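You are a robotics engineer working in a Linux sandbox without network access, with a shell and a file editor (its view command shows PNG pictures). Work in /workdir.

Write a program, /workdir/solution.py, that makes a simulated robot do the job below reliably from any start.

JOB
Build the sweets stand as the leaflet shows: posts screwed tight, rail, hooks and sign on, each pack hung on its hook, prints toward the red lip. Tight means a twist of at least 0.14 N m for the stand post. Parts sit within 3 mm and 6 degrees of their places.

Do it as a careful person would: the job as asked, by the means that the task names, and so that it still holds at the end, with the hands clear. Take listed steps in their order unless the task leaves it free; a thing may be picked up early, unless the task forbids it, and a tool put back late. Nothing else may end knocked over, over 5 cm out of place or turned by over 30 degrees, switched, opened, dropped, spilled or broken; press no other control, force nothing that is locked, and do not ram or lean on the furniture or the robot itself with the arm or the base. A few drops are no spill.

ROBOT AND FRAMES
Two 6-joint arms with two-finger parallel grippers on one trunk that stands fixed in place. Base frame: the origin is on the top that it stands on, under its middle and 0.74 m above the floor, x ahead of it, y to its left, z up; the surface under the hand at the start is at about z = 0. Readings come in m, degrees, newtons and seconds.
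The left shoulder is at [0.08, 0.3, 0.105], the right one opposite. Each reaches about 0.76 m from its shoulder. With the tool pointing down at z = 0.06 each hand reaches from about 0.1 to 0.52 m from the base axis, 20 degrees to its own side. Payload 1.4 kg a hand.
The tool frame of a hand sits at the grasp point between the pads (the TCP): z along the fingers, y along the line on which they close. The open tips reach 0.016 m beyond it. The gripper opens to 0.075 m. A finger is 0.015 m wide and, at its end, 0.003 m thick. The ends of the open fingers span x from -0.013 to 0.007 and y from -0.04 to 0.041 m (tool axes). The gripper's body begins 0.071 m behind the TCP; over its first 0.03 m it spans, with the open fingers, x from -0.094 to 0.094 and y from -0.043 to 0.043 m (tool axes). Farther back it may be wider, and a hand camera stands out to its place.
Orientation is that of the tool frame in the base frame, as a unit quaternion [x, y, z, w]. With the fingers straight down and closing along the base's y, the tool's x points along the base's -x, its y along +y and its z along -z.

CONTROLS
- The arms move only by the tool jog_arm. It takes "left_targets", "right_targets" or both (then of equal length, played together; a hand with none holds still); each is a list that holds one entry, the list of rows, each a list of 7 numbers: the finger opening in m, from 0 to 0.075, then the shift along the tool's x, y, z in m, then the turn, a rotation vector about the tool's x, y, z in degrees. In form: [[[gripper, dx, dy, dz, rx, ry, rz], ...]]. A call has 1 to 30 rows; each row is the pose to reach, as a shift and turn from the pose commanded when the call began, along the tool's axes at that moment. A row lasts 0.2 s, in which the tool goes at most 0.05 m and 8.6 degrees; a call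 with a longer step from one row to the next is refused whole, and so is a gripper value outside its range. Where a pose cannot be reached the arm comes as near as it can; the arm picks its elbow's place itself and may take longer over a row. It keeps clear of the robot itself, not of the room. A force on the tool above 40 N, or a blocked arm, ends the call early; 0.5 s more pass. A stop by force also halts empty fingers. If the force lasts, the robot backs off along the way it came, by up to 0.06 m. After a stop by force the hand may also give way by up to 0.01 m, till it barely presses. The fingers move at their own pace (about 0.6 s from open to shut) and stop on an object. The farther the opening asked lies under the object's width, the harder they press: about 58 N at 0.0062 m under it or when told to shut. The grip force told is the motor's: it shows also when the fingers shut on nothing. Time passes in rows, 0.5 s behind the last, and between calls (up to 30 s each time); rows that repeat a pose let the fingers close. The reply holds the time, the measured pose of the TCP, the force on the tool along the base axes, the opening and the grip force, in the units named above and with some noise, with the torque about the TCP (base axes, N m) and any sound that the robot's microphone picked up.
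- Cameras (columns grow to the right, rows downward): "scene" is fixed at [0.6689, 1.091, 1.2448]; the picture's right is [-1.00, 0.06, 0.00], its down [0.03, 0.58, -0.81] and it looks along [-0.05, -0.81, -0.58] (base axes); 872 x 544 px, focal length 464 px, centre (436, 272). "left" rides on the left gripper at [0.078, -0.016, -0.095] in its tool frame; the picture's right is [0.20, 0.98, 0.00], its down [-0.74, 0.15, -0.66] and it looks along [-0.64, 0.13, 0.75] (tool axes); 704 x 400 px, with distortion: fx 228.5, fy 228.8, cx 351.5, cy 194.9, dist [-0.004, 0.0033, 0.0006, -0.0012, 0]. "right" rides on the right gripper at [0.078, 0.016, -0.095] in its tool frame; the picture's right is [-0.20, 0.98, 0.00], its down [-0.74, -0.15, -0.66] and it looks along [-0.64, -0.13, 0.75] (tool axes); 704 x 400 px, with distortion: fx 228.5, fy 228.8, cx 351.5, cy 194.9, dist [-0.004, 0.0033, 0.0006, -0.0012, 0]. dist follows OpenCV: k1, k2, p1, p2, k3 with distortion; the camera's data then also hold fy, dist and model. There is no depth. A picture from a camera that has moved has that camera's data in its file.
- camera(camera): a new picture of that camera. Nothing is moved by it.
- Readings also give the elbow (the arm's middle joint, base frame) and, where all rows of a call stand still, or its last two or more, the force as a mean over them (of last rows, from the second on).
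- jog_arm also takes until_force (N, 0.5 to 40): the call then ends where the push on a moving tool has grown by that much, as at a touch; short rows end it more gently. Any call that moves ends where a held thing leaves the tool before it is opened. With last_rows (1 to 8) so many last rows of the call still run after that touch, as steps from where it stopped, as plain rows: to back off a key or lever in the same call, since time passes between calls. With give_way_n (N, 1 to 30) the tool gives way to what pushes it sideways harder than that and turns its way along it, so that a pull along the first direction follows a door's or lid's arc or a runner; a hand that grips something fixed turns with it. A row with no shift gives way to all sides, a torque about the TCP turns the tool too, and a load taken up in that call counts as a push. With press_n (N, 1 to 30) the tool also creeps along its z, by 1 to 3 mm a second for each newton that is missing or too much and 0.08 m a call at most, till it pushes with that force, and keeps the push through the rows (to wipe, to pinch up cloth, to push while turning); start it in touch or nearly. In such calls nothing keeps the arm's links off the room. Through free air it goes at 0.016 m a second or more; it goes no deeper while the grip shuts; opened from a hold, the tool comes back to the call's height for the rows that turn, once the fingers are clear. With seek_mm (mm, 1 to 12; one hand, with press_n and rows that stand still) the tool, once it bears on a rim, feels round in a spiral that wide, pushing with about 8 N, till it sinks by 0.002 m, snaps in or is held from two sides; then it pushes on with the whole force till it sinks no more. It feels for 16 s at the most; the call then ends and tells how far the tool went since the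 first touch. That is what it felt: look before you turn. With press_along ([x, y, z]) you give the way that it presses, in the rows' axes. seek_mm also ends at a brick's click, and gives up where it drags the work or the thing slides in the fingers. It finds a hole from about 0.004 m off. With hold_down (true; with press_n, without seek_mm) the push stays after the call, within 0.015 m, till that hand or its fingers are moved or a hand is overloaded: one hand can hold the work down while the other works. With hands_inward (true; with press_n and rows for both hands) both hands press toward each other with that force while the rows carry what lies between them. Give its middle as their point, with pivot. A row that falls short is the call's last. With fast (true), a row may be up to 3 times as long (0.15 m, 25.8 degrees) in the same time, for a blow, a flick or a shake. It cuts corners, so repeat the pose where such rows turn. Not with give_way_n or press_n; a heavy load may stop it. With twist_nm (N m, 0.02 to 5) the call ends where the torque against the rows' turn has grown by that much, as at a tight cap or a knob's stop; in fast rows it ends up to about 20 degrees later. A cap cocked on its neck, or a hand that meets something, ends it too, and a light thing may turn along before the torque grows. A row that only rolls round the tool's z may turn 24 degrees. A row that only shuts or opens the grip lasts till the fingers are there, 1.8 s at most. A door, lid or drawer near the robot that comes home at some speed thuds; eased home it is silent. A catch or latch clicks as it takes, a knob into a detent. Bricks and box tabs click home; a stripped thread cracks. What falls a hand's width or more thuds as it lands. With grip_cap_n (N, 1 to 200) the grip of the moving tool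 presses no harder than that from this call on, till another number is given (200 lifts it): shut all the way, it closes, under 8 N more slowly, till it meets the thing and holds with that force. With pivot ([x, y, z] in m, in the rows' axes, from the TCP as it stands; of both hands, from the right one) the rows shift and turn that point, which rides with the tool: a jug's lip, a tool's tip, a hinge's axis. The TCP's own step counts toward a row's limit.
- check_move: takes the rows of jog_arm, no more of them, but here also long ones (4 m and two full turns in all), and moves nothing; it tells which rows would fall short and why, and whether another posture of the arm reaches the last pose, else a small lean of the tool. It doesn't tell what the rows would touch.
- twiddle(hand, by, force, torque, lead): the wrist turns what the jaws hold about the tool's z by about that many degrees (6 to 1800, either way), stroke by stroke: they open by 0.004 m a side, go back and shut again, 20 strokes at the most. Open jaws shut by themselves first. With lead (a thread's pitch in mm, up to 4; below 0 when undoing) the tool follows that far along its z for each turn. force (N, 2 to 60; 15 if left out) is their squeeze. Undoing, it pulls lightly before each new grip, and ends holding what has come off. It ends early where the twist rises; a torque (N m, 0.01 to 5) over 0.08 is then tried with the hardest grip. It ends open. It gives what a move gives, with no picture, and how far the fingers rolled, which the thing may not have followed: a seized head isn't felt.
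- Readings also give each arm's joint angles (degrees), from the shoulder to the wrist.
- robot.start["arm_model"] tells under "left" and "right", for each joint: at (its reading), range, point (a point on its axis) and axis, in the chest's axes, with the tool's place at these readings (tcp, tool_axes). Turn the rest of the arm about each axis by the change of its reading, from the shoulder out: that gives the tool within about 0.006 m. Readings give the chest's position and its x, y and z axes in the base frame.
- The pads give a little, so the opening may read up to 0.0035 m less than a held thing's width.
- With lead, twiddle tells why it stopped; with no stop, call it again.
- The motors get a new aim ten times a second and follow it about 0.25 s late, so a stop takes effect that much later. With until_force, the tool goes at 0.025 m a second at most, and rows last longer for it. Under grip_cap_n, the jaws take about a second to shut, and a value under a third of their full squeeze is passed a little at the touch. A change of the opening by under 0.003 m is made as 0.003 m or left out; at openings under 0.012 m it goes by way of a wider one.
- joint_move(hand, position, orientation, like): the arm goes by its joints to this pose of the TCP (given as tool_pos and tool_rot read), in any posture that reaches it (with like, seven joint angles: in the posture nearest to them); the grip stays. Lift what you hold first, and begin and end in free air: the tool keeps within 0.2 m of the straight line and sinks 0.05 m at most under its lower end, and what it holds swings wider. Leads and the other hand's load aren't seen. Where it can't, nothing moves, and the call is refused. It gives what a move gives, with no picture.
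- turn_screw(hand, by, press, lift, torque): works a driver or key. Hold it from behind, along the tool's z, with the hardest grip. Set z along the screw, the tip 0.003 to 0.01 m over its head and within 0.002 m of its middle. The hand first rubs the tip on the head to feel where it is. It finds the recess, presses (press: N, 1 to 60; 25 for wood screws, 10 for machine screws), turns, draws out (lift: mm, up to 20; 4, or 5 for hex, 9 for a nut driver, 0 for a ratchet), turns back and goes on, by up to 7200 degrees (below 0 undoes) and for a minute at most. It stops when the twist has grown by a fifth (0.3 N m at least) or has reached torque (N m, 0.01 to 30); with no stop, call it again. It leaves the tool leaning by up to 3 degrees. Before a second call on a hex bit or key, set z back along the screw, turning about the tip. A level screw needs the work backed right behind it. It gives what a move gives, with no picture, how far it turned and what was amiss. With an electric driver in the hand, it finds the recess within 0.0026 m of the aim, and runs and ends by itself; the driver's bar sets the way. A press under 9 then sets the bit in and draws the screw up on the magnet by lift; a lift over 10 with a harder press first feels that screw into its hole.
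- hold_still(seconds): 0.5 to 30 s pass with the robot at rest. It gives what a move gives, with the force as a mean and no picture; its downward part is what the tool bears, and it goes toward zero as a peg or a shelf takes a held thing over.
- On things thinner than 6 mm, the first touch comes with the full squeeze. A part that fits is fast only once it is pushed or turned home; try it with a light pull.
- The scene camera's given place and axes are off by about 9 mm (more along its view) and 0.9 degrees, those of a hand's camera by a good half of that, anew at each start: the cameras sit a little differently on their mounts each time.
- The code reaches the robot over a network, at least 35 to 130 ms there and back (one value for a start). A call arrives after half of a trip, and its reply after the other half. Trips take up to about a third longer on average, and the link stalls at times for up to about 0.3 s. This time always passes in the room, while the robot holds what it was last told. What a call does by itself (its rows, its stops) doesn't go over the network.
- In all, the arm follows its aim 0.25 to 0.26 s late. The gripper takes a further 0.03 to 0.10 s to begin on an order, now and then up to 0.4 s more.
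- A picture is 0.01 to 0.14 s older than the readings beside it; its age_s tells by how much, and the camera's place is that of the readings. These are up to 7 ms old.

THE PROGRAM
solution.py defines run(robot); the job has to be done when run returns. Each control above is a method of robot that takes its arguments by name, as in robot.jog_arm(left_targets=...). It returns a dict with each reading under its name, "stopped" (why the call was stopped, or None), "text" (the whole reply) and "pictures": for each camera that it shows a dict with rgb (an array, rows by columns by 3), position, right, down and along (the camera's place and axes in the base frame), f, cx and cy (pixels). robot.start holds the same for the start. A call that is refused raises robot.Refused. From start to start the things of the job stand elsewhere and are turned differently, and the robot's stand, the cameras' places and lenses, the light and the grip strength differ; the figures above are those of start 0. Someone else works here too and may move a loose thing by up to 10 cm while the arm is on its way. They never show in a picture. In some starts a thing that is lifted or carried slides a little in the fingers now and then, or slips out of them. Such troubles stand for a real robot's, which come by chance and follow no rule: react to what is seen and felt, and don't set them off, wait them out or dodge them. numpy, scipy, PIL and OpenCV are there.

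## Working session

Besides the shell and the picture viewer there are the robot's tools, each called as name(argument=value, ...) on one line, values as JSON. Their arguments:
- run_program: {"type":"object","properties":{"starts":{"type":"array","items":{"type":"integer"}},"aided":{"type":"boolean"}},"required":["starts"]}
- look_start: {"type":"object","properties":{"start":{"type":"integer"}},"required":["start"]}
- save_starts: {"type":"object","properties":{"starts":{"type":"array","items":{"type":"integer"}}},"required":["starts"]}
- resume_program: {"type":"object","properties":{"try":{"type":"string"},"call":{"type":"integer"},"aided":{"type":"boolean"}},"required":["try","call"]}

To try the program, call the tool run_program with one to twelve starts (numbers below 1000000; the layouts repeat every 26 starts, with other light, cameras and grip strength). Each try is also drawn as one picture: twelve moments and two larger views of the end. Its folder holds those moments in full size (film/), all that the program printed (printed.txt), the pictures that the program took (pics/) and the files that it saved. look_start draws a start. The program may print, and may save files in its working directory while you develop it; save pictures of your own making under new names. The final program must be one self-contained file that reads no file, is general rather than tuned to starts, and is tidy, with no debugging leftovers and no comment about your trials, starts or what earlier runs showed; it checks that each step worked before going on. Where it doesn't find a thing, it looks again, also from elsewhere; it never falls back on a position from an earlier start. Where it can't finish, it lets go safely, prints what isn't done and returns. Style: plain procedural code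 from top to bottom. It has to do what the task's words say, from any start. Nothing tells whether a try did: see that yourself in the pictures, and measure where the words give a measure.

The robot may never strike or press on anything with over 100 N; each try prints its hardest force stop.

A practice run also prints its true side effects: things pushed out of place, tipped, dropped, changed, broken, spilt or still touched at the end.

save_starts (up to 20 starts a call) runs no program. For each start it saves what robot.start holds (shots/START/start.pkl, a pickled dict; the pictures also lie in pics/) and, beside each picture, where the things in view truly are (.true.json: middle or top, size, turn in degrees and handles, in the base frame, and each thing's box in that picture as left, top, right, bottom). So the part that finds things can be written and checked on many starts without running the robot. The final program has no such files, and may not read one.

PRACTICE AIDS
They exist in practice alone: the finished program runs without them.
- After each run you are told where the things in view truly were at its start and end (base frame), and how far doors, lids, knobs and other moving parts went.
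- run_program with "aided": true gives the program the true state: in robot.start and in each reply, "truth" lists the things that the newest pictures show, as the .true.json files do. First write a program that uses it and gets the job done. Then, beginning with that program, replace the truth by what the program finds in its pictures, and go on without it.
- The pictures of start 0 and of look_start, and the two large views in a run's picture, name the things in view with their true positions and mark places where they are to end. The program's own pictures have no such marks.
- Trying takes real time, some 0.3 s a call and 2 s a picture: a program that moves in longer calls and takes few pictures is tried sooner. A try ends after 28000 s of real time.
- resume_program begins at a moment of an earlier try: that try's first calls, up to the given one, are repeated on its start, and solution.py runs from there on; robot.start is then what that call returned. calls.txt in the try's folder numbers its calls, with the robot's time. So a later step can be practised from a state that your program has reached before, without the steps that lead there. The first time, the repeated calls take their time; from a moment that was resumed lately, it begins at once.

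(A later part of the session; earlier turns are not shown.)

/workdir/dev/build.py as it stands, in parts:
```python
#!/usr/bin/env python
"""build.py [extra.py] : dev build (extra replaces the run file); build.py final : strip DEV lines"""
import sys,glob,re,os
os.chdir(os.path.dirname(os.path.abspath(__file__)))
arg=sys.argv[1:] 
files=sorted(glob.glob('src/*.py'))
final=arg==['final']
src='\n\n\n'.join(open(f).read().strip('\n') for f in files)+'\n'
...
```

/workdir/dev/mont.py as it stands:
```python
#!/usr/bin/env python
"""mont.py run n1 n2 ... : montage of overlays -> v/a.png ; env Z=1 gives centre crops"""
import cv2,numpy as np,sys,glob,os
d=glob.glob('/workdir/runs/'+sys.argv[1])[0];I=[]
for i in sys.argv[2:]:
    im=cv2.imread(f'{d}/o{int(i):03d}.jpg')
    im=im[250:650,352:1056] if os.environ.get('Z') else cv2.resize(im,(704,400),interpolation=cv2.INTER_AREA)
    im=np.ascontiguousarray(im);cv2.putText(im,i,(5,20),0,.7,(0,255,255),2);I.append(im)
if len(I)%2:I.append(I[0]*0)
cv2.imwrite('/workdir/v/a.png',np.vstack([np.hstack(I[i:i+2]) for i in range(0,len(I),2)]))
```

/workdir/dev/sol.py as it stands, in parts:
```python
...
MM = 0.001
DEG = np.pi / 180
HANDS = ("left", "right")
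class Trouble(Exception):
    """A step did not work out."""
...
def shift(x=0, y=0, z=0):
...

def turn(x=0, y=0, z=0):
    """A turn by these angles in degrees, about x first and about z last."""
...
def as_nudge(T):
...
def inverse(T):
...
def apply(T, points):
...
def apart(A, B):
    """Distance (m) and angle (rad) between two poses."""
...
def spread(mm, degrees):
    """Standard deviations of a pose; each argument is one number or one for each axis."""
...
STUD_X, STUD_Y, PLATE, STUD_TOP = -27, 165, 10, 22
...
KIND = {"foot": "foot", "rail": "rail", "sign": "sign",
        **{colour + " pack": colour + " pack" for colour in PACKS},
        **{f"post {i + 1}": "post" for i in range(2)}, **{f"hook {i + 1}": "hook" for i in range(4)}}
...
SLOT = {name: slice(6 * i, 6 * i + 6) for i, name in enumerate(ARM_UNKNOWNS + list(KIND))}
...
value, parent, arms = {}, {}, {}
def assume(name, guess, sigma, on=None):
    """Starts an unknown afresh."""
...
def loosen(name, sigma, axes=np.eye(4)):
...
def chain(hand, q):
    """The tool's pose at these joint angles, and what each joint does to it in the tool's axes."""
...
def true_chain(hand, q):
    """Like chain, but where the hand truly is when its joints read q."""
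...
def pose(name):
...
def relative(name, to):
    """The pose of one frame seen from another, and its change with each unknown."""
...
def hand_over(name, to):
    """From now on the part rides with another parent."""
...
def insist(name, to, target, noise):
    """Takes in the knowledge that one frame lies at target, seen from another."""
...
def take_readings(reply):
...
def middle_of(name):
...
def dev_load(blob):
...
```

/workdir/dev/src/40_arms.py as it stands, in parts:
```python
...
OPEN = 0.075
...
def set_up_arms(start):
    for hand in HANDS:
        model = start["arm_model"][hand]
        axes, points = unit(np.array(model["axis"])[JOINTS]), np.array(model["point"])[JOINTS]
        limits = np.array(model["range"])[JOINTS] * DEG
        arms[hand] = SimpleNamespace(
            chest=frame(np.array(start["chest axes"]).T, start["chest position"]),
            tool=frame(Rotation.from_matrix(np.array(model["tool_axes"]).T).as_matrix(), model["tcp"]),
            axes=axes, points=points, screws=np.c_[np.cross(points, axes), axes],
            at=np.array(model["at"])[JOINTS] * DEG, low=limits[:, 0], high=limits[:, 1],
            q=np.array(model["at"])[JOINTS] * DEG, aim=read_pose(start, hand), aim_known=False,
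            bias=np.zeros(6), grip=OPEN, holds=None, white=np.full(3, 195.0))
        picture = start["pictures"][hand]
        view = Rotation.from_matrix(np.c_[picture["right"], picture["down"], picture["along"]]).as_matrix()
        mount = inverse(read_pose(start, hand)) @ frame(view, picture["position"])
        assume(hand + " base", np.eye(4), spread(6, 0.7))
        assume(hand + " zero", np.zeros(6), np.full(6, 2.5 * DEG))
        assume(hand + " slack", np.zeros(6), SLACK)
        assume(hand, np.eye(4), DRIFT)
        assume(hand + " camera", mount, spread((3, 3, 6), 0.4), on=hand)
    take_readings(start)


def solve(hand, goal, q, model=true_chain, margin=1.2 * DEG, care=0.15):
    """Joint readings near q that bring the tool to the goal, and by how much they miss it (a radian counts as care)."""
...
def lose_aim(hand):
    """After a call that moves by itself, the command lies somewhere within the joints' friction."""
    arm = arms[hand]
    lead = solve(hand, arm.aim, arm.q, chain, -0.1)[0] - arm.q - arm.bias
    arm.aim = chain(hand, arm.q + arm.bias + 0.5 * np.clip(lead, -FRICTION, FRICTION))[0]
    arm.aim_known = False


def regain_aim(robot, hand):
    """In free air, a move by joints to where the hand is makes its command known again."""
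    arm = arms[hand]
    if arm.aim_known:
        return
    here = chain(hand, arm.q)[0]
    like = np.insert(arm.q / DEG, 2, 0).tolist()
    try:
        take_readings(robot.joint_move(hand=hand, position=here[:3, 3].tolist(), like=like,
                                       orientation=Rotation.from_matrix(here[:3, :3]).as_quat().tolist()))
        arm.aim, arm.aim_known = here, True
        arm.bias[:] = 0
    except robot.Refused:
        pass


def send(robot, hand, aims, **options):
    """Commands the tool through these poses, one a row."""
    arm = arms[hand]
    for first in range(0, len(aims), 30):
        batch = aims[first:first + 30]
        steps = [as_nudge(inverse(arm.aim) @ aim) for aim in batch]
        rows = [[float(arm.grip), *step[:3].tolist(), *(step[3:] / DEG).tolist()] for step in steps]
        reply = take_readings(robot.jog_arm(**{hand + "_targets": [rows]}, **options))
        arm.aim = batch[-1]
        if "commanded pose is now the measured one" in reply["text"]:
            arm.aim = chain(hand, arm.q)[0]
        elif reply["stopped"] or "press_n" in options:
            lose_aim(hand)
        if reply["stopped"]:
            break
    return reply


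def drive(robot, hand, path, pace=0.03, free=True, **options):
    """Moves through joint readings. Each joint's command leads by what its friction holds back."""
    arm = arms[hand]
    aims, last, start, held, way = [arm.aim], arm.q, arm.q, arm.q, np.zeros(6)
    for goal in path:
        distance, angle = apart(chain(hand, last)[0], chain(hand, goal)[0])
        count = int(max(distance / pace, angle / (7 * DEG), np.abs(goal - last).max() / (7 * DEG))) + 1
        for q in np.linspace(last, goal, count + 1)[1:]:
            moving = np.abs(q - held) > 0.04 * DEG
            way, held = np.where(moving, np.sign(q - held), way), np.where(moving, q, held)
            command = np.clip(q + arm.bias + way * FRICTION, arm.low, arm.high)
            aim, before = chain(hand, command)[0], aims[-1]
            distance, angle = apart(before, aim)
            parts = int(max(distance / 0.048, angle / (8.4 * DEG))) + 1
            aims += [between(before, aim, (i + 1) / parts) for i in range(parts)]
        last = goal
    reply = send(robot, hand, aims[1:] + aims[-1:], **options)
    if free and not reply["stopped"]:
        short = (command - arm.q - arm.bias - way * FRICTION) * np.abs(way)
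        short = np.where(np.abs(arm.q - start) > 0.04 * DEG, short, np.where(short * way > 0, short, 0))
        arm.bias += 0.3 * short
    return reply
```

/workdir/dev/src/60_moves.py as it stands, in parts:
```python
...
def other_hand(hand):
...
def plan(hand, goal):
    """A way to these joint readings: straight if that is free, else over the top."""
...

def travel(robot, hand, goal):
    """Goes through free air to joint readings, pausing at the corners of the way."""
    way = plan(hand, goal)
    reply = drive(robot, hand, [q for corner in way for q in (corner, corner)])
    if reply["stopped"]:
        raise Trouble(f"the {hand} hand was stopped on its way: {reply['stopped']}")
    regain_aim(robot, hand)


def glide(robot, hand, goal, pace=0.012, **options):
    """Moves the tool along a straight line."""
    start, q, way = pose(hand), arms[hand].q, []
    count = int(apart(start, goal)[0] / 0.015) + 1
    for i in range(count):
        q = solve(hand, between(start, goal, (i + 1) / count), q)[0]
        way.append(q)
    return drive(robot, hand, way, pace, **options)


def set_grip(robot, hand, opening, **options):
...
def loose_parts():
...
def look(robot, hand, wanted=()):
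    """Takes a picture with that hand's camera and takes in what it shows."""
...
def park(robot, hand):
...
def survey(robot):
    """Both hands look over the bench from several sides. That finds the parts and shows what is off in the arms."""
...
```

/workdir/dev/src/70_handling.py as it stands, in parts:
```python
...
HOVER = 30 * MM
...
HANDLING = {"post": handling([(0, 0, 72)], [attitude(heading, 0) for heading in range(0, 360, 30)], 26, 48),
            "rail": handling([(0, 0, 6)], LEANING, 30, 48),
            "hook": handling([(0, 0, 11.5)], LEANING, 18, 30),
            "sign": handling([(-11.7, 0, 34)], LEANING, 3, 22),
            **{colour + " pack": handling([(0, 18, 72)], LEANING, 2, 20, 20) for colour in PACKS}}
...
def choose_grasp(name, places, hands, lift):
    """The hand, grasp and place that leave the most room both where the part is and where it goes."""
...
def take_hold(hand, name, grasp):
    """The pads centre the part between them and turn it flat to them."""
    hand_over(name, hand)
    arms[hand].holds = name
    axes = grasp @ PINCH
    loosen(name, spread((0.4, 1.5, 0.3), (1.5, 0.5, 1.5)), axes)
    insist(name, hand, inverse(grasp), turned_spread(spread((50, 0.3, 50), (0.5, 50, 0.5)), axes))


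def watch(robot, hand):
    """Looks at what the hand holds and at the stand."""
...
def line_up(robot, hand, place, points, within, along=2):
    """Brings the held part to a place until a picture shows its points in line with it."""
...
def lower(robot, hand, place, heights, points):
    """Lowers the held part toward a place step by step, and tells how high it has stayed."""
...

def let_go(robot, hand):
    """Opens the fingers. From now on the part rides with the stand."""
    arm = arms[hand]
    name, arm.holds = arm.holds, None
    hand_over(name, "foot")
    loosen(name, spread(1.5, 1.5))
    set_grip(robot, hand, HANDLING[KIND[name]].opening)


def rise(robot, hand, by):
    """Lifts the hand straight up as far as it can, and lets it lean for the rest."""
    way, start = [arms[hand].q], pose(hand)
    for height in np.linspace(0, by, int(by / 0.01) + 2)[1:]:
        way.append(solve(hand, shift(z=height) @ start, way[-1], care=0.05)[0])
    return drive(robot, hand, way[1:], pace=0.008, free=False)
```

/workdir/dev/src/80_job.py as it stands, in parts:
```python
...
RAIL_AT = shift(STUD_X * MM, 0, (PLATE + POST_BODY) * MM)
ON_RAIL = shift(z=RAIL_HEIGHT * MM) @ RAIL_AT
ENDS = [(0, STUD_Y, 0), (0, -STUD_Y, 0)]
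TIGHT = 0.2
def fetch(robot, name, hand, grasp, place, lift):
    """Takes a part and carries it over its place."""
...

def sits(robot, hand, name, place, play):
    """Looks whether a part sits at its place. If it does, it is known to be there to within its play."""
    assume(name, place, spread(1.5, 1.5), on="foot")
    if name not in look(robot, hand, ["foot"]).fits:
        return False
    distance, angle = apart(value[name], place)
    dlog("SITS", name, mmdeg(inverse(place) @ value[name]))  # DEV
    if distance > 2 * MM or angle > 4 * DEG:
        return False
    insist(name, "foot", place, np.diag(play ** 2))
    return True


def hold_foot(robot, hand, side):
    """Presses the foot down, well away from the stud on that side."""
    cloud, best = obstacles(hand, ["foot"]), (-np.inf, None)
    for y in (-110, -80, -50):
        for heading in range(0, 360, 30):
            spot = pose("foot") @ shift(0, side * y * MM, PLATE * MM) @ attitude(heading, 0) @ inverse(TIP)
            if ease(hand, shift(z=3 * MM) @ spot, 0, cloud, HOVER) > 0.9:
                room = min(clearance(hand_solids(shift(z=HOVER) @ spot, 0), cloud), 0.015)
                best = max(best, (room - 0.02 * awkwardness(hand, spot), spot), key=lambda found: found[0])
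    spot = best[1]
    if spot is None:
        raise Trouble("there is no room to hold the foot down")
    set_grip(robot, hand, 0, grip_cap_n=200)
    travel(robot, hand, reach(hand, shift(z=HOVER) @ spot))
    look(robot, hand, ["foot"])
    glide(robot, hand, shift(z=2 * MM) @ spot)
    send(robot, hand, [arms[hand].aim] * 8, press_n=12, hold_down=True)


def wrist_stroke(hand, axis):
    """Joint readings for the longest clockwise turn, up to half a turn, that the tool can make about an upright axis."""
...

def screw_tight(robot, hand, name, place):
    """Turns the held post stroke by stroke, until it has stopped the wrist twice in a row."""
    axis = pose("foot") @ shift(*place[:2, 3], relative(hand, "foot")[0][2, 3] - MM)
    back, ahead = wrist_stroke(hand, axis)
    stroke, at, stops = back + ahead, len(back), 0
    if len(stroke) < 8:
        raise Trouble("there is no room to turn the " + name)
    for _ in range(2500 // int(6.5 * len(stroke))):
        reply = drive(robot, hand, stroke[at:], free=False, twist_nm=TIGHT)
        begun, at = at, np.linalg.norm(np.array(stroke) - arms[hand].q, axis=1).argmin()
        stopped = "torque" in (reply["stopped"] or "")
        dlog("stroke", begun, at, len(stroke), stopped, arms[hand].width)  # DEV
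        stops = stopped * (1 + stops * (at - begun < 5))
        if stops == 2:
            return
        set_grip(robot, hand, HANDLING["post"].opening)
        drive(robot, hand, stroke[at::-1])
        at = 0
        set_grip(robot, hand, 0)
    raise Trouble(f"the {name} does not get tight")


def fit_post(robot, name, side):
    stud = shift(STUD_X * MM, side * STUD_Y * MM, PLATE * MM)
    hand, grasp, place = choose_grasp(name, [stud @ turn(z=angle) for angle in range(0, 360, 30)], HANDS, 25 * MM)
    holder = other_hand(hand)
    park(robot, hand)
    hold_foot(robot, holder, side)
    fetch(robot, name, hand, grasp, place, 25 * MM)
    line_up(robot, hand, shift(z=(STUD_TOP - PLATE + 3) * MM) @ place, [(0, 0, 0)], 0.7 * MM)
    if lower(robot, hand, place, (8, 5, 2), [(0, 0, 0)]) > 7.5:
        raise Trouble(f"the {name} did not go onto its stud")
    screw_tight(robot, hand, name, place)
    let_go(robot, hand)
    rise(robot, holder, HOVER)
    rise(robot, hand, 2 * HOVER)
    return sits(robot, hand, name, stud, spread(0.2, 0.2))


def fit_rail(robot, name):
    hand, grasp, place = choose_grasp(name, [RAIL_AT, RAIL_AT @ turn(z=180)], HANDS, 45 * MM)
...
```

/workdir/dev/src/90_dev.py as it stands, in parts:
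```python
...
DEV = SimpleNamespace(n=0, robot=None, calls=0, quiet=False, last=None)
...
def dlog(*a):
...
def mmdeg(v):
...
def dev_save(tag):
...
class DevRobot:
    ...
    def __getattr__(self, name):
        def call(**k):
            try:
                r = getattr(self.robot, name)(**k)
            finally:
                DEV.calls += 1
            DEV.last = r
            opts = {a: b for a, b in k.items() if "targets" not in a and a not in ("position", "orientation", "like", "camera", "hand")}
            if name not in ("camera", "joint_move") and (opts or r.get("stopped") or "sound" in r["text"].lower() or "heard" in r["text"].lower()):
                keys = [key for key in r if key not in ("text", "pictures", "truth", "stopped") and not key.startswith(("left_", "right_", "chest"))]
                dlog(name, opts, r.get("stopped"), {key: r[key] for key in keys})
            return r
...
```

```bash
cd /workdir/dev; python - <<'EOF'
import re
def sub(f,a,b,n=1):
    s=open(f).read(); assert s.count(a)>=1,(f,a); open(f,'w').write(s.replace(a,b) if n==0 else s.replace(a,b,n))
f='src/40_arms.py'
sub(f,"bias=np.zeros(6), grip=OPEN","bias=np.zeros(6), lessons=0, grip=OPEN")
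sub(f,"    arm.aim_known = False\n","    arm.aim_known, arm.lessons = False, 0\n")
sub(f,"""        arm.aim, arm.aim_known = here, True
        arm.bias[:] = 0""","""        arm.aim, arm.aim_known, arm.bias, arm.lessons = here, True, np.zeros(6), 0 if arm.holds else 2""")
sub(f,"""            arm.aim = chain(hand, arm.q)[0]
        elif""","""            arm.aim, arm.aim_known = chain(hand, arm.q)[0], False
        elif""")
sub(f,"""        arm.bias += 0.3 * short
""","""        arm.lessons += 1
        arm.bias = np.clip(arm.bias + max(0.3, 0.85 / arm.lessons) * short, -3 * DEG, 3 * DEG)
""")
f='src/60_moves.py'
s=open(f).read()
a=s.index('def travel(');b=s.index('def glide(')
s=s[:a]+'''def travel(robot, hand, goal):
    """Goes through free air to joint readings, and makes sure of each corner of the way before it goes on."""
    for corner in plan(hand, goal):
        for tries in range(5):
            distance, angle = apart(true_chain(hand, corner)[0], pose(hand))
            if distance + 0.1 * angle < (3 + tries) * MM:
                break
            if tries == 4 or drive(robot, hand, [corner])["stopped"]:
                raise Trouble(f"the {hand} hand was held up on its way")
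    regain_aim(robot, hand)


'''+s[b:]
open(f,'w').write(s)
f='src/70_handling.py'
sub(f,"""    arms[hand].holds = name
""","""    arms[hand].holds, arms[hand].lessons = name, 0
""")
s=open(f).read()
a=s.index('def let_go(')
s=s[:a]+'''def let_go(robot, hand):
    """Opens the fingers. From now on the part rides with the stand."""
    arm = arms[hand]
    name, arm.holds, arm.lessons = arm.holds, None, 0
    hand_over(name, "foot")
    loosen(name, spread(1.5, 1.5))
    set_grip(robot, hand, HANDLING[KIND[name]].opening)


def rise(robot, hand, by):
    """Lifts the hand straight up as far as it can, and lets it lean for the rest."""
    start = pose(hand)
    for _ in range(3):
        way, done = [arms[hand].q], pose(hand)[2, 3] - start[2, 3]
        if done > by - 5 * MM:
            break
        for height in np.linspace(done, by, int((by - done) / 0.01) + 2)[1:]:
            way.append(solve(hand, shift(z=height) @ start, way[-1], care=0.05)[0])
        drive(robot, hand, way[1:], pace=0.008)
'''
open(f,'w').write(s)

f='src/80_job.py'
s=open(f).read()
a=s.index('def sits(');b=s.index('def hold_foot(')
s=s[:a]+'''def seen_at(robot, hand, name, place, play):
    """Looks at a part that should be at a place of the stand to within its play, and tells how far off it is."""
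    assume(name, place, play, on="foot")
    if name not in look(robot, hand, ["foot"]).fits:
        raise Trouble(f"the {name} does not show at its place")
    dlog("SEEN", name, mmdeg(inverse(place) @ value[name]), "+-", mmdeg(np.sqrt(np.diag(cov)[SLOT[name]])))  # DEV
    return as_nudge(inverse(place) @ value[name])


'''+s[b:]
a=s.index('def screw_tight(')
s=s[:a]+'''def screw_tight(robot, hand, name, place):
    """Turns the held post stroke by stroke, until it is seen to be down and has stopped the wrist twice in a row."""
    axis = pose("foot") @ shift(*place[:2, 3], relative(hand, "foot")[0][2, 3])
    back, ahead = wrist_stroke(hand, axis)
    stroke, at, stops, twist = back + ahead, len(back), 0, TIGHT
    if len(stroke) < 8:
        raise Trouble("there is no room to turn the " + name)
    for _ in range(3000 // int(6.5 * len(stroke))):
        reply = drive(robot, hand, stroke[at:], free=False, twist_nm=twist)
        begun, at = at, np.linalg.norm(np.array(stroke) - arms[hand].q, axis=1).argmin()
        stopped = "torque" in (reply["stopped"] or "")
        dlog("stroke", begun, at, len(stroke), stopped, arms[hand].width)  # DEV
        let_go(robot, hand)
        regain_aim(robot, hand)
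        drive(robot, hand, stroke[at::-1])
        gap = seen_at(robot, hand, name, place, spread((0.1, 0.1, 3), 0.1))[2]
        stops = (stopped and gap < 1.2 * MM) * (1 + stops * (at - begun < 5))
        if stops == 2:
            return
        at, twist = 0, TIGHT * (1.6 if stopped and not stops else 1)
        set_grip(robot, hand, 0)
        hand_over(name, hand)
        arms[hand].holds = name
    raise Trouble(f"the {name} does not get tight")


def fit_post(robot, name, side):
    stud = shift(STUD_X * MM, side * STUD_Y * MM, PLATE * MM)
    hand, grasp, place = choose_grasp(name, [stud @ turn(z=angle) for angle in range(0, 360, 30)], HANDS, 25 * MM)
    holder = other_hand(hand)
    park(robot, hand)
    hold_foot(robot, holder, side)
    fetch(robot, name, hand, grasp, place, 25 * MM)
    line_up(robot, hand, shift(z=(STUD_TOP - PLATE + 3) * MM) @ place, [(0, 0, 0)], 0.7 * MM)
    if lower(robot, hand, place, (8, 5, 3), [(0, 0, 0)]) > 7.5:
        raise Trouble(f"the {name} did not go onto its stud")
    screw_tight(robot, hand, name, place)
    insist(name, "foot", place, np.diag(spread(0.2, 0.1) ** 2))
    rise(robot, holder, HOVER)
    rise(robot, hand, 2 * HOVER)


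def fit_rail(robot, name):
    hand, grasp, place = choose_grasp(name, [RAIL_AT, RAIL_AT @ turn(z=180)], HANDS, 50 * MM)
    park(robot, other_hand(hand))
    fetch(robot, name, hand, grasp, place, 50 * MM)
    line_up(robot, hand, shift(z=37 * MM) @ place, ENDS, 1 * MM)
    dev_save("overrail")  # DEV
    lower(robot, hand, place, (30, 26, 20, 12, 4, 0, -3), ENDS)
    watch(robot, hand)
    let_go(robot, hand)
    rise(robot, hand, HOVER)
    seen_at(robot, hand, name, place, spread((0.4, 0.4, 2), (1, 0.3, 0.15)))
    insist(name, "foot", place, np.diag(spread((5, 5, 0.2), (0.05, 0.2, 5)) ** 2))


def fit_hook(robot, name, y):
    hand, grasp, place = choose_grasp(name, [shift(y=y * MM) @ ON_RAIL], HANDS, 30 * MM)
    park(robot, other_hand(hand))
    fetch(robot, name, hand, grasp, place, 30 * MM)
    line_up(robot, hand, shift(z=18 * MM) @ place, [(0, 0, -15)], 0.6 * MM)
    dev_save("over" + name)  # DEV
    lower(robot, hand, place, (14, 12, 9, 5, 2, -1, -3), [(0, 0, -15)])
    watch(robot, hand)


def run(robot):
    robot = DevRobot(robot)  # DEV
    set_up_arms(robot.start)
    survey(robot)
    for side in (1, -1):
        stud = apply(pose("foot"), np.array([STUD_X, side * STUD_Y, 0]) * MM)
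        name = min((name for name in loose_parts() if KIND[name] == "post"), key=lambda name: np.linalg.norm(middle_of(name) - stud))
        fit_post(robot, name, side)
        dev_save(f"post{side}")  # DEV
    fit_rail(robot, "rail")
    dev_save("rail")  # DEV
    name = min((name for name in loose_parts() if KIND[name] == "hook"), key=lambda name: middle_of(name)[0] + 0.3 * middle_of(name)[1])
    fit_hook(robot, name, -117)
'''
open(f,'w').write(s)
sub('src/90_dev.py',"""if key not in ("text", "pictures", "truth", "stopped") and not key.startswith(("left_", "right_", "chest"))]""","""if key not in ("text", "pictures", "truth", "stopped") and not key.startswith(("left", "right", "chest"))]""")
EOF
./build.py
```

```text
1397 lines
```

run_program(starts=[1], aided=true)

```text
start 1: the program crashed; ended at 258 s after 149 calls; force stops 0; side effects: stand foot is still touched; stand post is still touched; picture: runs/023_start1/film.png
truly, at the start (base frame, m): hook rail middle [0.325, -0.034, 0.016], turned 89.0 degrees; header sign middle [0.4, -0.034, 0.037], turned 91.0 degrees; display hook middle [0.362, 0.211, 0.028], turned 90.0 degrees; haw flakes pack middle [0.27, -0.279, 0.056], turned 94.0 degrees; display hook middle [0.362, 0.266, 0.028], turned 90.0 degrees; mint drops pack middle [0.355, -0.369, 0.056], turned 87.0 degrees; display hook middle [0.277, 0.211, 0.028], turned 90.0 degrees; ginger candy pack middle [0.27, -0.369, 0.056], turned 92.0 degrees; display hook middle [0.277, 0.266, 0.028], turned 90.0 degrees; plum candy pack middle [0.355, -0.279, 0.056], turned 85.0 degrees; stand post middle [0.17, -0.279, 0.072], turned 90.0 degrees; stand post middle [0.17, 0.211, 0.072], turned 90.0 degrees; hook block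 middle [0.293, 0.238, 0.017], turned 90.0 degrees; spice box middle [0.355, 0.517, 0.035], turned 87.0 degrees; sesame paste jar middle [0.235, 0.52, 0.033], turned 94.0 degrees; sweets stand board middle [0.285, -0.034, 0.004], turned 90.0 degrees
truly, at the end (base frame, m): hook rail middle [0.325, -0.034, 0.016], turned 89.0 degrees; header sign middle [0.4, -0.034, 0.037], turned 91.0 degrees; display hook middle [0.362, 0.211, 0.028], turned 90.0 degrees; haw flakes pack middle [0.27, -0.279, 0.056], turned 94.0 degrees; display hook middle [0.362, 0.266, 0.028], turned 90.0 degrees; mint drops pack middle [0.355, -0.369, 0.056], turned 87.0 degrees; display hook middle [0.277, 0.211, 0.028], turned 90.0 degrees; ginger candy pack middle [0.27, -0.369, 0.056], turned 92.0 degrees; display hook middle [0.277, 0.266, 0.028], turned 90.0 degrees; plum candy pack middle [0.355, -0.279, 0.056], turned 85.0 degrees; stand post middle [0.198, 0.131, 0.082], turned -12.0 degrees; stand foot middle [0.225, -0.034, 0.019], turned 90.0 degrees; sweets stand board middle [0.285, -0.034, 0.004], turned 90.0 degrees; hook block middle [0.293, 0.238, 0.017], turned 90.0 degrees; sweets stand leaflet middle [-0.162, 0.189, 0.145], turned 96.0 degrees; sesame paste jar middle [0.235, 0.52, 0.033], turned 94.0 degrees
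Traceback (most recent call last):
  File "solution.py", line 1324, in run
    fit_post(robot, name, side)
    ~~~~~~~~^^^^^^^^^^^^^^^^^^^
  File "solution.py", line 1287, in fit_post
    screw_tight(robot, hand, name, place)
    ~~~~~~~~~~~^^^^^^^^^^^^^^^^^^^^^^^^^^
  File "solution.py", line 1274, in screw_tight
    raise Trouble(f"the {name} does not get tight")
<run_path>.Trouble: the post 1 does not get tight
```

```bash
cd /workdir/runs/023_start1; grep -E "stroke|SEEN|lower" log.txt | cut -c1-150; grep -E "^\[[0-9]+\] o(2[0-9]) " log.txt | cut -c1-140 | head -4
```

```text
[59] lower 8 [[0.4, -0.4, 9.5]] [ 1.3 -1.1  0.1]
[60] lower 5 [[0.0, -0.1, 5.7]] [0.4 0.9 0.2]
[61] lower 3 [[0.8, -0.4, 4.3]] [ 1.3 -0.5  0.5]
[62] stroke 14 27 28 False 0.0246
[65] SEEN post 1 (0.0 0.0 4.1 -0.0 0.0 0.0) +- (0.1 0.1 0.5 0.1 0.1 0.1)
[67] stroke 0 1 28 True 0.0246
[71] SEEN post 1 (0.0 0.0 3.9 -0.0 -0.0 0.0) +- (0.1 0.1 0.4 0.1 0.1 0.1)
[73] stroke 0 27 28 False 0.0246
[76] SEEN post 1 (0.0 -0.0 3.3 0.0 -0.0 0.0) +- (0.1 0.1 0.4 0.1 0.1 0.1)
[78] stroke 0 1 28 True 0.0246
[82] SEEN post 1 (0.0 -0.0 3.2 0.0 0.0 0.0) +- (0.1 0.1 0.4 0.1 0.1 0.1)
[84] stroke 0 2 28 True 0.0248
[88] SEEN post 1 (0.0 -0.0 3.5 0.0 0.0 0.0) +- (0.1 0.1 0.4 0.1 0.1 0.1)
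[90] stroke 0 27 28 False 0.0246
[93] SEEN post 1 (0.0 -0.0 2.6 0.0 0.0 0.0) +- (0.1 0.1 0.4 0.1 0.1 0.1)
[95] stroke 0 1 28 True 0.0246
[99] SEEN post 1 (0.0 -0.0 2.7 0.0 0.0 0.0) +- (0.1 0.1 0.4 0.1 0.1 0.1)
[101] stroke 0 27 28 False 0.0248
[104] SEEN post 1 (0.0 -0.0 1.9 0.0 0.0 0.0) +- (0.1 0.1 0.4 0.1 0.1 0.1)
[106] stroke 0 3 28 True 0.0246
[110] SEEN post 1 (0.0 -0.0 1.9 0.0 0.0 0.0) +- (0.1 0.1 0.4 0.1 0.1 0.1)
[112] stroke 0 27 28 False 0.0246
[115] SEEN post 1 (0.0 -0.0 1.3 0.0 0.0 0.0) +- (0.1 0.1 0.4 0.1 0.1 0.1)
[117] stroke 0 0 28 True 0.0246
[121] SEEN post 1 (0.0 -0.0 1.2 0.0 0.0 0.0) +- (0.1 0.1 0.4 0.1 0.1 0.1)
[123] stroke 0 27 28 False 0.0246
[126] SEEN post 1 (0.0 -0.0 0.5 -0.0 -0.0 0.0) +- (0.1 0.1 0.4 0.1 0.1 0.1)
[128] stroke 0 0 28 True 0.0246
[132] SEEN post 1 (0.0 -0.0 0.6 0.0 0.0 0.0) +- (0.1 0.1 0.4 0.1 0.1 0.1)
[134] stroke 0 27 28 False 0.0246
[137] SEEN post 1 (0.0 -0.0 0.2 0.0 -0.0 0.0) +- (0.1 0.1 0.4 0.1 0.1 0.1)
[139] stroke 0 27 28 False 0.0246
[142] SEEN post 1 (0.0 -0.0 0.1 0.0 -0.0 0.0) +- (0.1 0.1 0.4 0.1 0.1 0.1)
[144] stroke 0 0 28 True 0.0246
[148] SEEN post 1 (0.0 -0.0 -0.0 0.0 0.0 0.0) +- (0.1 0.1 0.4 0.1 0.1 0.1)
[65] o20 l fot:1.00/1 ral:1.00/1 sin:1.00/2 po1:0.84/7 ho1:1.00/1 ho2:1.00/0 ho3:1.00/2 ho4:0.92/1 |
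[71] o21 l fot:1.00/5 ral:1.00/2 sin:1.00/2 po1:0.88/4 ho1:0.93/1 ho2:0.90/0 ho3:1.00/1 ho4:1.00/1 |
[76] o22 l fot:1.00/4 ral:1.00/4 sin:1.00/2 po1:0.91/4 ho1:1.00/1 ho2:1.00/0 ho3:1.00/1 ho4:1.00/1 |
[82] o23 l fot:0.98/4 ral:1.00/0 sin:1.00/2 po1:0.86/3 ho1:0.92/1 ho2:0.90/0 ho3:1.00/1 ho4:0.94/2 |
```

```bash
cd /workdir/dev; cat > e7.py <<'EOF'
def run(robot):
    dev_load(open('/workdir/runs/019_start1/cp_post1.pkl','rb').read());robot=DevRobot(robot)
    hand='left';arm=arms[hand];arm.aim_known=False;take_readings(robot.start);arm.grip=.048
    regain_aim(robot,hand);print(arm.aim_known)
    look(robot,hand)
    def yaw():
        return [(a['centre'][2],a['yaw']) for a in robot.camera(camera=hand)['truth'] if a['name']=='stand post' and a['centre'][1]>0]
    axis = pose("foot") @ shift(STUD_X*MM,STUD_Y*MM, relative(hand, "foot")[0][2, 3])
    back, ahead = wrist_stroke(hand, axis)
    stroke, at = back + ahead, len(back)
    print(len(back),len(ahead),[(q/DEG).round(0).tolist() for q in stroke[::9]])
    drive(robot,hand,stroke[at::-1])
    for k in range(3):
        r=set_grip(robot,hand,0);print('shut',yaw(),r[hand+'_wrist_torque'],r[hand+'_force'],mmdeg(inverse(axis)@pose(hand)))
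        for i in range(0,len(stroke),4):
            r=drive(robot,hand,stroke[i:i+4],free=False,twist_nm=.2)
            print(k,i,bool(r['stopped']),yaw(),r[hand+'_wrist_torque'],r[hand+'_force'],(arm.q/DEG).round(0)[5])
            if r['stopped']: print(r['text'][:300]);break
        at=np.linalg.norm(np.array(stroke) - arm.q, axis=1).argmin()
        set_grip(robot,hand,.048);regain_aim(robot,hand);drive(robot,hand,stroke[at::-1])
EOF
./build.py e7.py
```

```text
1419 lines
```

resume_program(try="023_start1", call=131, aided=true)

```text
start 1: the program ran to its end; ended at 263 s after 40 calls; force stops 0; side effects: stand foot is still touched; picture: runs/024_start1/film.png
truly, at the start (base frame, m): hook rail middle [0.325, -0.034, 0.016], turned 89.0 degrees; header sign middle [0.4, -0.034, 0.037], turned 91.0 degrees; display hook middle [0.362, 0.211, 0.028], turned 90.0 degrees; haw flakes pack middle [0.27, -0.279, 0.056], turned 94.0 degrees; display hook middle [0.362, 0.266, 0.028], turned 90.0 degrees; mint drops pack middle [0.355, -0.369, 0.056], turned 87.0 degrees; display hook middle [0.277, 0.211, 0.028], turned 90.0 degrees; ginger candy pack middle [0.27, -0.369, 0.056], turned 92.0 degrees; display hook middle [0.277, 0.266, 0.028], turned 90.0 degrees; plum candy pack middle [0.355, -0.279, 0.056], turned 85.0 degrees; stand post middle [0.17, -0.279, 0.072], turned 90.0 degrees; stand post middle [0.17, 0.211, 0.072], turned 90.0 degrees; hook block middle [0.293, 0.238, 0.017], turned 90.0 degrees; spice box middle [0.355, 0.517, 0.035], turned 87.0 degrees; sesame paste jar middle [0.235, 0.52, 0.033], turned 94.0 degrees; sweets stand board middle [0.285, -0.034, 0.004], turned 90.0 degrees
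truly, at the end (base frame, m): hook rail middle [0.325, -0.034, 0.016], turned 89.0 degrees; header sign middle [0.4, -0.034, 0.037], turned 91.0 degrees; display hook middle [0.362, 0.211, 0.028], turned 90.0 degrees; haw flakes pack middle [0.27, -0.279, 0.056], turned 94.0 degrees; display hook middle [0.362, 0.266, 0.028], turned 90.0 degrees; mint drops pack middle [0.355, -0.369, 0.056], turned 87.0 degrees; display hook middle [0.277, 0.211, 0.028], turned 90.0 degrees; ginger candy pack middle [0.27, -0.369, 0.056], turned 92.0 degrees; display hook middle [0.277, 0.266, 0.028], turned 90.0 degrees; plum candy pack middle [0.355, -0.279, 0.056], turned 85.0 degrees; stand post middle [0.198, 0.131, 0.082], turned -12.0 degrees; stand foot middle [0.225, -0.034, 0.019], turned 90.0 degrees; sweets stand board middle [0.285, -0.034, 0.004], turned 90.0 degrees; hook block middle [0.293, 0.238, 0.017], turned 90.0 degrees; sweets stand leaflet middle [-0.162, 0.189, 0.145], turned 96.0 degrees; sesame paste jar middle [0.235, 0.52, 0.033], turned 94.0 degrees
True
7 21 [[40.0, -17.0, 122.0, 74.0, 89.0, 115.0], [41.0, -8.0, 115.0, 72.0, 89.0, 57.0], [49.0, -3.0, 110.0, 72.0, 89.0, 6.0], [58.0, -5.0, 112.0, 72.0, 89.0, -43.0]]
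shut [(0.083, 140.0)] [-0.04, 0.0, 0.03] [0.6, -0.2, 0.3] (0.0 0.5 -0.1 -110.8 141.1 -0.6)
0 0 True [(0.083, 135.0)] [-0.12, -0.39, 0.0] [-1.1, -0.8, 0.5] 109.0
time: 224.5
left_tool_pos: [0.1965, 0.1277, 0.1127]
left_tool_rot: [-0.569, 0.823, -0.008, -0.006]
left_force: [-1.1, -0.8, 0.5]
left_wrist_torque: [-0.12, -0.39, 0.0]
left_width: 0.0246
left_finger_force: 54.6
left_joint angles: [40.0, -16.4, 0.0, 121.5, 74.1, 89.1, 109.3]
left_elbow: [0.0181, 0.33
shut [(0.083, 135.0)] [-0.04, -0.05, 0.01] [1.2, -0.5, 0.8] (-0.6 0.0 0.8 -111.1 141.4 -0.6)
1 0 False [(0.083, 116.0)] [-0.16, -0.01, 0.05] [-2.4, 2.0, 1.3] 94.0
1 4 False [(0.082, 90.0)] [0.03, -0.2, 0.06] [-2.2, -0.1, 0.1] 69.0
1 8 False [(0.082, 64.0)] [-0.07, -0.18, 0.09] [-2.1, 2.3, 0.3] 45.0
1 12 False [(0.082, 38.0)] [-0.02, -0.22, 0.06] [-1.6, 2.3, 0.6] 23.0
1 16 False [(0.082, 13.0)] [-0.14, -0.03, 0.08] [-0.8, 2.2, -0.2] 1.0
1 20 False [(0.082, -12.0)] [-0.04, -0.07, 0.23] [1.8, -1.1, 0.5] -19.0
1 24 True [(0.082, -9.0)] [0.0, 0.38, -0.09] [-0.4, 1.9, -0.2] -23.0
time: 242.7
left_tool_pos: [0.1978, 0.1265, 0.1118]
left_tool_rot: [0.631, 0.775, -0.015, 0.009]
left_force: [-0.4, 1.9, -0.2]
left_wrist_torque: [0.0, 0.38, -0.09]
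left_width: 0.0246
left_finger_force: 54.9
left_joint angles: [55.0, -3.6, 0.0, 110.7, 71.3, 88.6, -23.2]
left_elbow: [0.062, 0.297, 0.
shut [(0.082, -9.0)] [-0.04, -0.06, 0.05] [0.9, 0.1, -1.0] (-0.3 0.4 0.5 -111.0 141.3 -0.5)
2 0 False [(0.082, -13.0)] [-0.09, -0.29, 0.56] [-3.0, 1.6, -0.2] 98.0
2 4 False [(0.082, -13.0)] [-0.03, 0.0, 0.44] [-1.6, 1.9, 1.0] 72.0
2 8 True [(0.082, -12.0)] [-0.59, -0.16, 0.0] [0.3, 1.0, 0.9] 65.0
time: 258.2
left_tool_pos: [0.197, 0.1279, 0.1125]
left_tool_rot: [-0.212, 0.977, -0.007, -0.009]
left_force: [0.3, 1.0, 0.9]
left_wrist_torque: [-0.59, -0.16, 0.0]
left_width: 0.0246
left_finger_force: 55.2
left_joint angles: [40.0, -8.2, 0.0, 115.2, 72.9, 88.6, 64.6]
left_elbow: [0.0469, 0.3111, 0
```

```bash
cd /workdir/dev
cat > sub.py <<'EOF'
def sub(f,a,b,n=1):
    f='/workdir/dev/src/'+f
    s=open(f).read(); assert s.count(a)>=1,(f,a); open(f,'w').write(s.replace(a,b) if n==0 else s.replace(a,b,n))
def between(f,a,b,new):
    f='/workdir/dev/src/'+f
    s=open(f).read(); i=s.index(a); j=s.index(b,i+1) if b else len(s)
    open(f,'w').write(s[:i]+new+s[j:])
EOF
python - <<'EOF'
from sub import *
sub('40_arms.py','def drive(robot, hand, path, pace=0.03, free=True, **options):','def drive(robot, hand, path, pace=0.03, free=True, first=(), **options):')
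sub('40_arms.py','aims, last, start, held, way = [arm.aim], arm.q','aims, last, start, held, way = [arm.aim, *first], arm.q')
sub('80_job.py','''        reply = drive(robot, hand, stroke[at:], free=False, twist_nm=twist)
''','''        reply = drive(robot, hand, stroke[at + 1:], free=False, first=[arms[hand].aim @ turn(z=3)], twist_nm=TIGHT)
''')
sub('80_job.py',"stroke, at, stops, twist = back + ahead, len(back), 0, TIGHT","stroke, at, stops = back + ahead, len(back), 0")
sub('80_job.py',"        at, twist = 0, TIGHT * (1.6 if stopped and not stops else 1)\n","        at = 0\n")
EOF
./build.py
```

```text
1397 lines
```

run_program(starts=[1], aided=true)

```text
start 1: the program ran to its end; ended at 462 s after 277 calls; force stops 0; side effects: stand hook is still touched; picture: runs/025_start1/film.png
truly, at the start (base frame, m): hook rail middle [0.325, -0.034, 0.016], turned 89.0 degrees; header sign middle [0.4, -0.034, 0.037], turned 91.0 degrees; display hook middle [0.362, 0.211, 0.028], turned 90.0 degrees; haw flakes pack middle [0.27, -0.279, 0.056], turned 94.0 degrees; display hook middle [0.362, 0.266, 0.028], turned 90.0 degrees; mint drops pack middle [0.355, -0.369, 0.056], turned 87.0 degrees; display hook middle [0.277, 0.211, 0.028], turned 90.0 degrees; ginger candy pack middle [0.27, -0.369, 0.056], turned 92.0 degrees; display hook middle [0.277, 0.266, 0.028], turned 90.0 degrees; plum candy pack middle [0.355, -0.279, 0.056], turned 85.0 degrees; stand post middle [0.17, -0.279, 0.072], turned 90.0 degrees; stand post middle [0.17, 0.211, 0.072], turned 90.0 degrees; hook block middle [0.293, 0.238, 0.017], turned 90.0 degrees; spice box middle [0.355, 0.517, 0.035], turned 87.0 degrees; sesame paste jar middle [0.235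, 0.52, 0.033], turned 94.0 degrees; sweets stand board middle [0.285, -0.034, 0.004], turned 90.0 degrees
truly, at the end (base frame, m): hook rail middle [0.198, -0.036, 0.122], turned 90.0 degrees; header sign middle [0.399, -0.035, 0.037], turned 91.0 degrees; display hook middle [0.362, 0.21, 0.028], turned 90.0 degrees; haw flakes pack middle [0.27, -0.28, 0.056], turned 94.0 degrees; display hook middle [0.362, 0.265, 0.028], turned 90.0 degrees; mint drops pack middle [0.355, -0.37, 0.056], turned 87.0 degrees; display hook middle [0.225, -0.15, 0.146], turned 90.0 degrees; ginger candy pack middle [0.27, -0.37, 0.056], turned 92.0 degrees; display hook middle [0.277, 0.265, 0.028], turned 90.0 degrees; plum candy pack middle [0.355, -0.28, 0.056], turned 85.0 degrees; stand post middle [0.198, -0.2, 0.082], turned 124.0 degrees; stand post middle [0.197, 0.13, 0.082], turned 84.0 degrees; stand foot middle [0.224, -0.035, 0.019], turned 90.0 degrees; sweets stand board middle [0.285, -0.035, 0.004], turned 90.0 degrees; sweet box leaflet middle [-0.184, -0.255, 0.145], turned 88.0 degrees; hook block middle [0.292, 0.237, 0.017], turned 90.0 degrees
```

```bash
cd /workdir/runs/025_start1; grep -E "stroke" log.txt | cut -c1-40 | tr '\n' ';'; echo; awk '/CHECKPOINT post-1/{f=1} f' log.txt | cut -c1-150; cd ../../dev; Z=1 ./mont.py 025_start1 $(grep -oE "^\[[0-9]+\] o[0-9]+" ../runs/025_start1/log.txt | tail -6 | sed 's/.* o//')
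```

```text
[60] stroke 14 27 28 False 0.0246;[65] stroke 0 27 28 False 0.0246;[70] stroke 0 27 28 False 0.0248;[75] stroke 0 27 28 False 0.0246;[80] stroke 0 27 28 False 0.0246;[85] stroke 0 27 28 False 0.0246;[90] stroke 0 18 28 True 0.0246;[96] stroke 0 0 28 True 0.0246;[151] stroke 14 27 28 False 0.0246;[156] stroke 0 27 28 False 0.0248;[161] stroke 0 27 28 False 0.0246;[166] stroke 0 27 28 False 0.0246;[171] stroke 0 27 28 False 0.0246;[176] stroke 0 27 28 False 0.0246;[181] stroke 0 18 28 True 0.0246;[187] stroke 0 0 28 True 0.0246;
[194] CHECKPOINT post-1
[197] FETCH rail left (-0.0 -3.2 21.7 -118.7 118.7 16.7) pitch 16
[209] o43 l fot:0.61/4 ral:1.00/4 sin:1.00/1 pur:0.92/1 po1:0.96/8 |
[214] o44 l fot:0.57/3 ral:1.00/2 sin:0.97/3 pur:1.00/2 po1:1.00/2 |
[216] o45 l ral:1.00/0 sin:0.93/7 pur:0.84/4 po1:1.00/0 | fot:0.45/1
[219] grasp off (-0.2 -0.5 -0.2 0.2 0.1 0.1)
[220] jog_arm {'grip_cap_n': 200} None {'time': 401.4}
[220] width 0.0297
[223] o46 l fot:0.80/10 ral:0.98/3 sin:0.98/2 pur:1.00/6 po1:1.00/2 |
[223] held (0.3 -0.4 2.1 -0.1 0.1 0.2)
[230] o47 l fot:1.00/3 ral:0.97/0 sin:1.00/1 pur:1.00/1 | yel:0.55/0 red:0.37/1
[231] off [[1.7, -3.2, 3.7], [1.3, -3.2, 0.5]] (-1.5 3.2 2.1 0.6 0.4 0.1)
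[232] off [[-1.0, -1.4, 1.3], [0.8, -1.4, -0.1]] (0.1 1.4 0.6 0.2 0.1 -0.3)
[233] off [[0.7, -0.7, 1.2], [0.6, -0.7, -0.1]] (-0.6 0.7 0.5 0.2 0.0 0.0)
[234] o48 l ral:0.96/0 sin:1.00/5 pur:0.91/1 yel:0.61/1 | fot:0.13/2 red:0.45/0
[234] off [[-0.3, -0.6, 0.6], [0.3, -0.6, -0.3]] (0.0 0.6 0.1 0.1 -0.1 -0.1)
[234] CHECKPOINT overrail
[235] lower 30 [[-0.7, -2.1, 30.5], [-0.9, -2.1, 29.4]] [ 3.4 -3.8 -1.9]
[236] lower 26 [[1.8, -1.3, 25.8], [0.2, -1.3, 25.1]] [ 1.7 -3.7 -2.2]
[237] lower 20 [[-0.6, -1.8, 19.4], [-0.2, -1.8, 19.2]] [ 1.  -2.3 -2.6]
[238] lower 12 [[0.8, -0.8, 10.7], [0.2, -0.8, 11.4]] [ 1.4 -3.6 -2.3]
[239] lower 4 [[-1.2, -1.8, 2.9], [0.2, -1.8, 4.1]] [ 1.1 -3.6 -2.4]
[240] lower 0 [[2.4, -1.1, 1.6], [-0.2, -1.1, 0.8]] [ 1.7 -3.9 -1.5]
[241] lower -3 [[-0.3, -1.8, 2.1], [-0.6, -1.8, -0.2]] [ 3.3 -5.7  0.7]
[242] o49 l fot:0.98/4 ral:0.91/1 sin:1.00/2 pur:1.00/1 yel:0.66/1 | red:0.40/0
[245] o50 l fot:0.97/4 ral:0.92/5 sin:1.00/0 pur:1.00/0 red:0.85/0 | yel:0.49/0
[245] SEEN rail (-0.6 0.1 1.2 -0.4 -0.1 0.1) +- (0.3 0.4 0.6 0.2 0.3 0.1)
[245] CHECKPOINT rail
[245] FETCH hook 1 left (-0.0 5.9 26.4 112.8 112.8 -26.1) pitch 26
[250] o51 l fot:0.90/8 sin:0.64/3 pur:0.75/2 gre:0.71/1 po2:0.97/4 ho1:0.77/1 ho2:0.69/5 ho4:0.75/4 | yel:0.27/0 red:0.46/1 ho3:0.52/4
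[253] o52 l fot:0.93/5 sin:0.72/3 pur:0.85/3 gre:0.81/1 po2:1.00/1 ho1:0.87/2 ho2:0.68/2 ho4:0.72/4 | red:0.52/0 ho3:0.52/3
[255] o53 l fot:0.96/0 pur:0.79/1 gre:0.73/0 po2:0.95/2 ho1:0.64/1 ho2:0.67/2 ho3:0.56/3 ho4:0.63/2 | sin:0.55/2
[261] grasp off (0.5 0.2 1.0 0.2 0.3 -0.2)
[262] jog_arm {'grip_cap_n': 200} None {'time': 448.0}
[262] width 0.017
[264] o54 l fot:0.94/0 sin:0.88/2 pur:0.77/1 po2:0.98/2 ho1:0.80/2 ho2:0.82/4 ho4:0.90/3 | ho3:0.51/3
[264] held (-0.2 -1.6 1.6 -0.2 0.1 -0.0)
[266] o55 l fot:1.00/4 ral:0.99/0 sin:1.00/2 pur:0.68/1 gre:0.75/0 red:0.86/2 ho1:0.68/3 | po1:0.06/0
[267] off [[-0.1, 1.4, -0.4]] (-0.1 1.3 -0.4 0.2 0.2 0.1)
[268] off [[0.1, 0.7, -1.8]] (0.2 0.6 -1.8 0.2 0.2 0.1)
[269] off [[0.2, 1.2, -0.4]] (0.1 1.2 -0.4 0.2 -0.1 -0.2)
[270] off [[-0.4, 0.2, -0.9]] (-0.3 0.2 -0.9 0.2 0.3 0.1)
[271] o56 l fot:0.97/1 ral:0.56/1 sin:1.00/0 pur:0.74/1 yel:0.76/0 gre:0.74/0 red:0.79/1 ho1:0.63/2 | po1:0.01/0
[271] off [[-0.6, 0.2, -1.3]] (-0.5 0.2 -1.3 0.0 0.3 0.1)
[272] off [[-0.0, 0.4, -0.5]] (-0.0 0.4 -0.5 0.0 -0.0 -0.1)
[273] o57 l fot:1.00/2 ral:0.56/2 sin:1.00/2 pur:0.83/6 gre:0.68/2 red:0.79/3 ho1:0.62/3 | yel:0.49/1 po1:0.01/0
[273] off [[0.3, 0.4, -0.7]] (0.2 0.4 -0.7 -0.1 -0.0 0.0)
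[273] CHECKPOINT overhook 1
[274] lower 14 [[0.0, 0.3, 14.4]] [ 1.7 -4.   2.3]
[275] lower 12 [[0.8, 0.6, 14.2]] [ 2.2 -4.1  4.4]
[276] lower 9 [[0.0, 0.1, 14.1]] [ 1.5 -4.5  5.8]
[277] o58 l fot:1.00/1 sin:0.98/0 pur:0.83/2 gre:0.63/0 red:0.90/1 ho1:0.59/2 | ral:0.49/1 yel:0.45/1 po1:0.01/0
```

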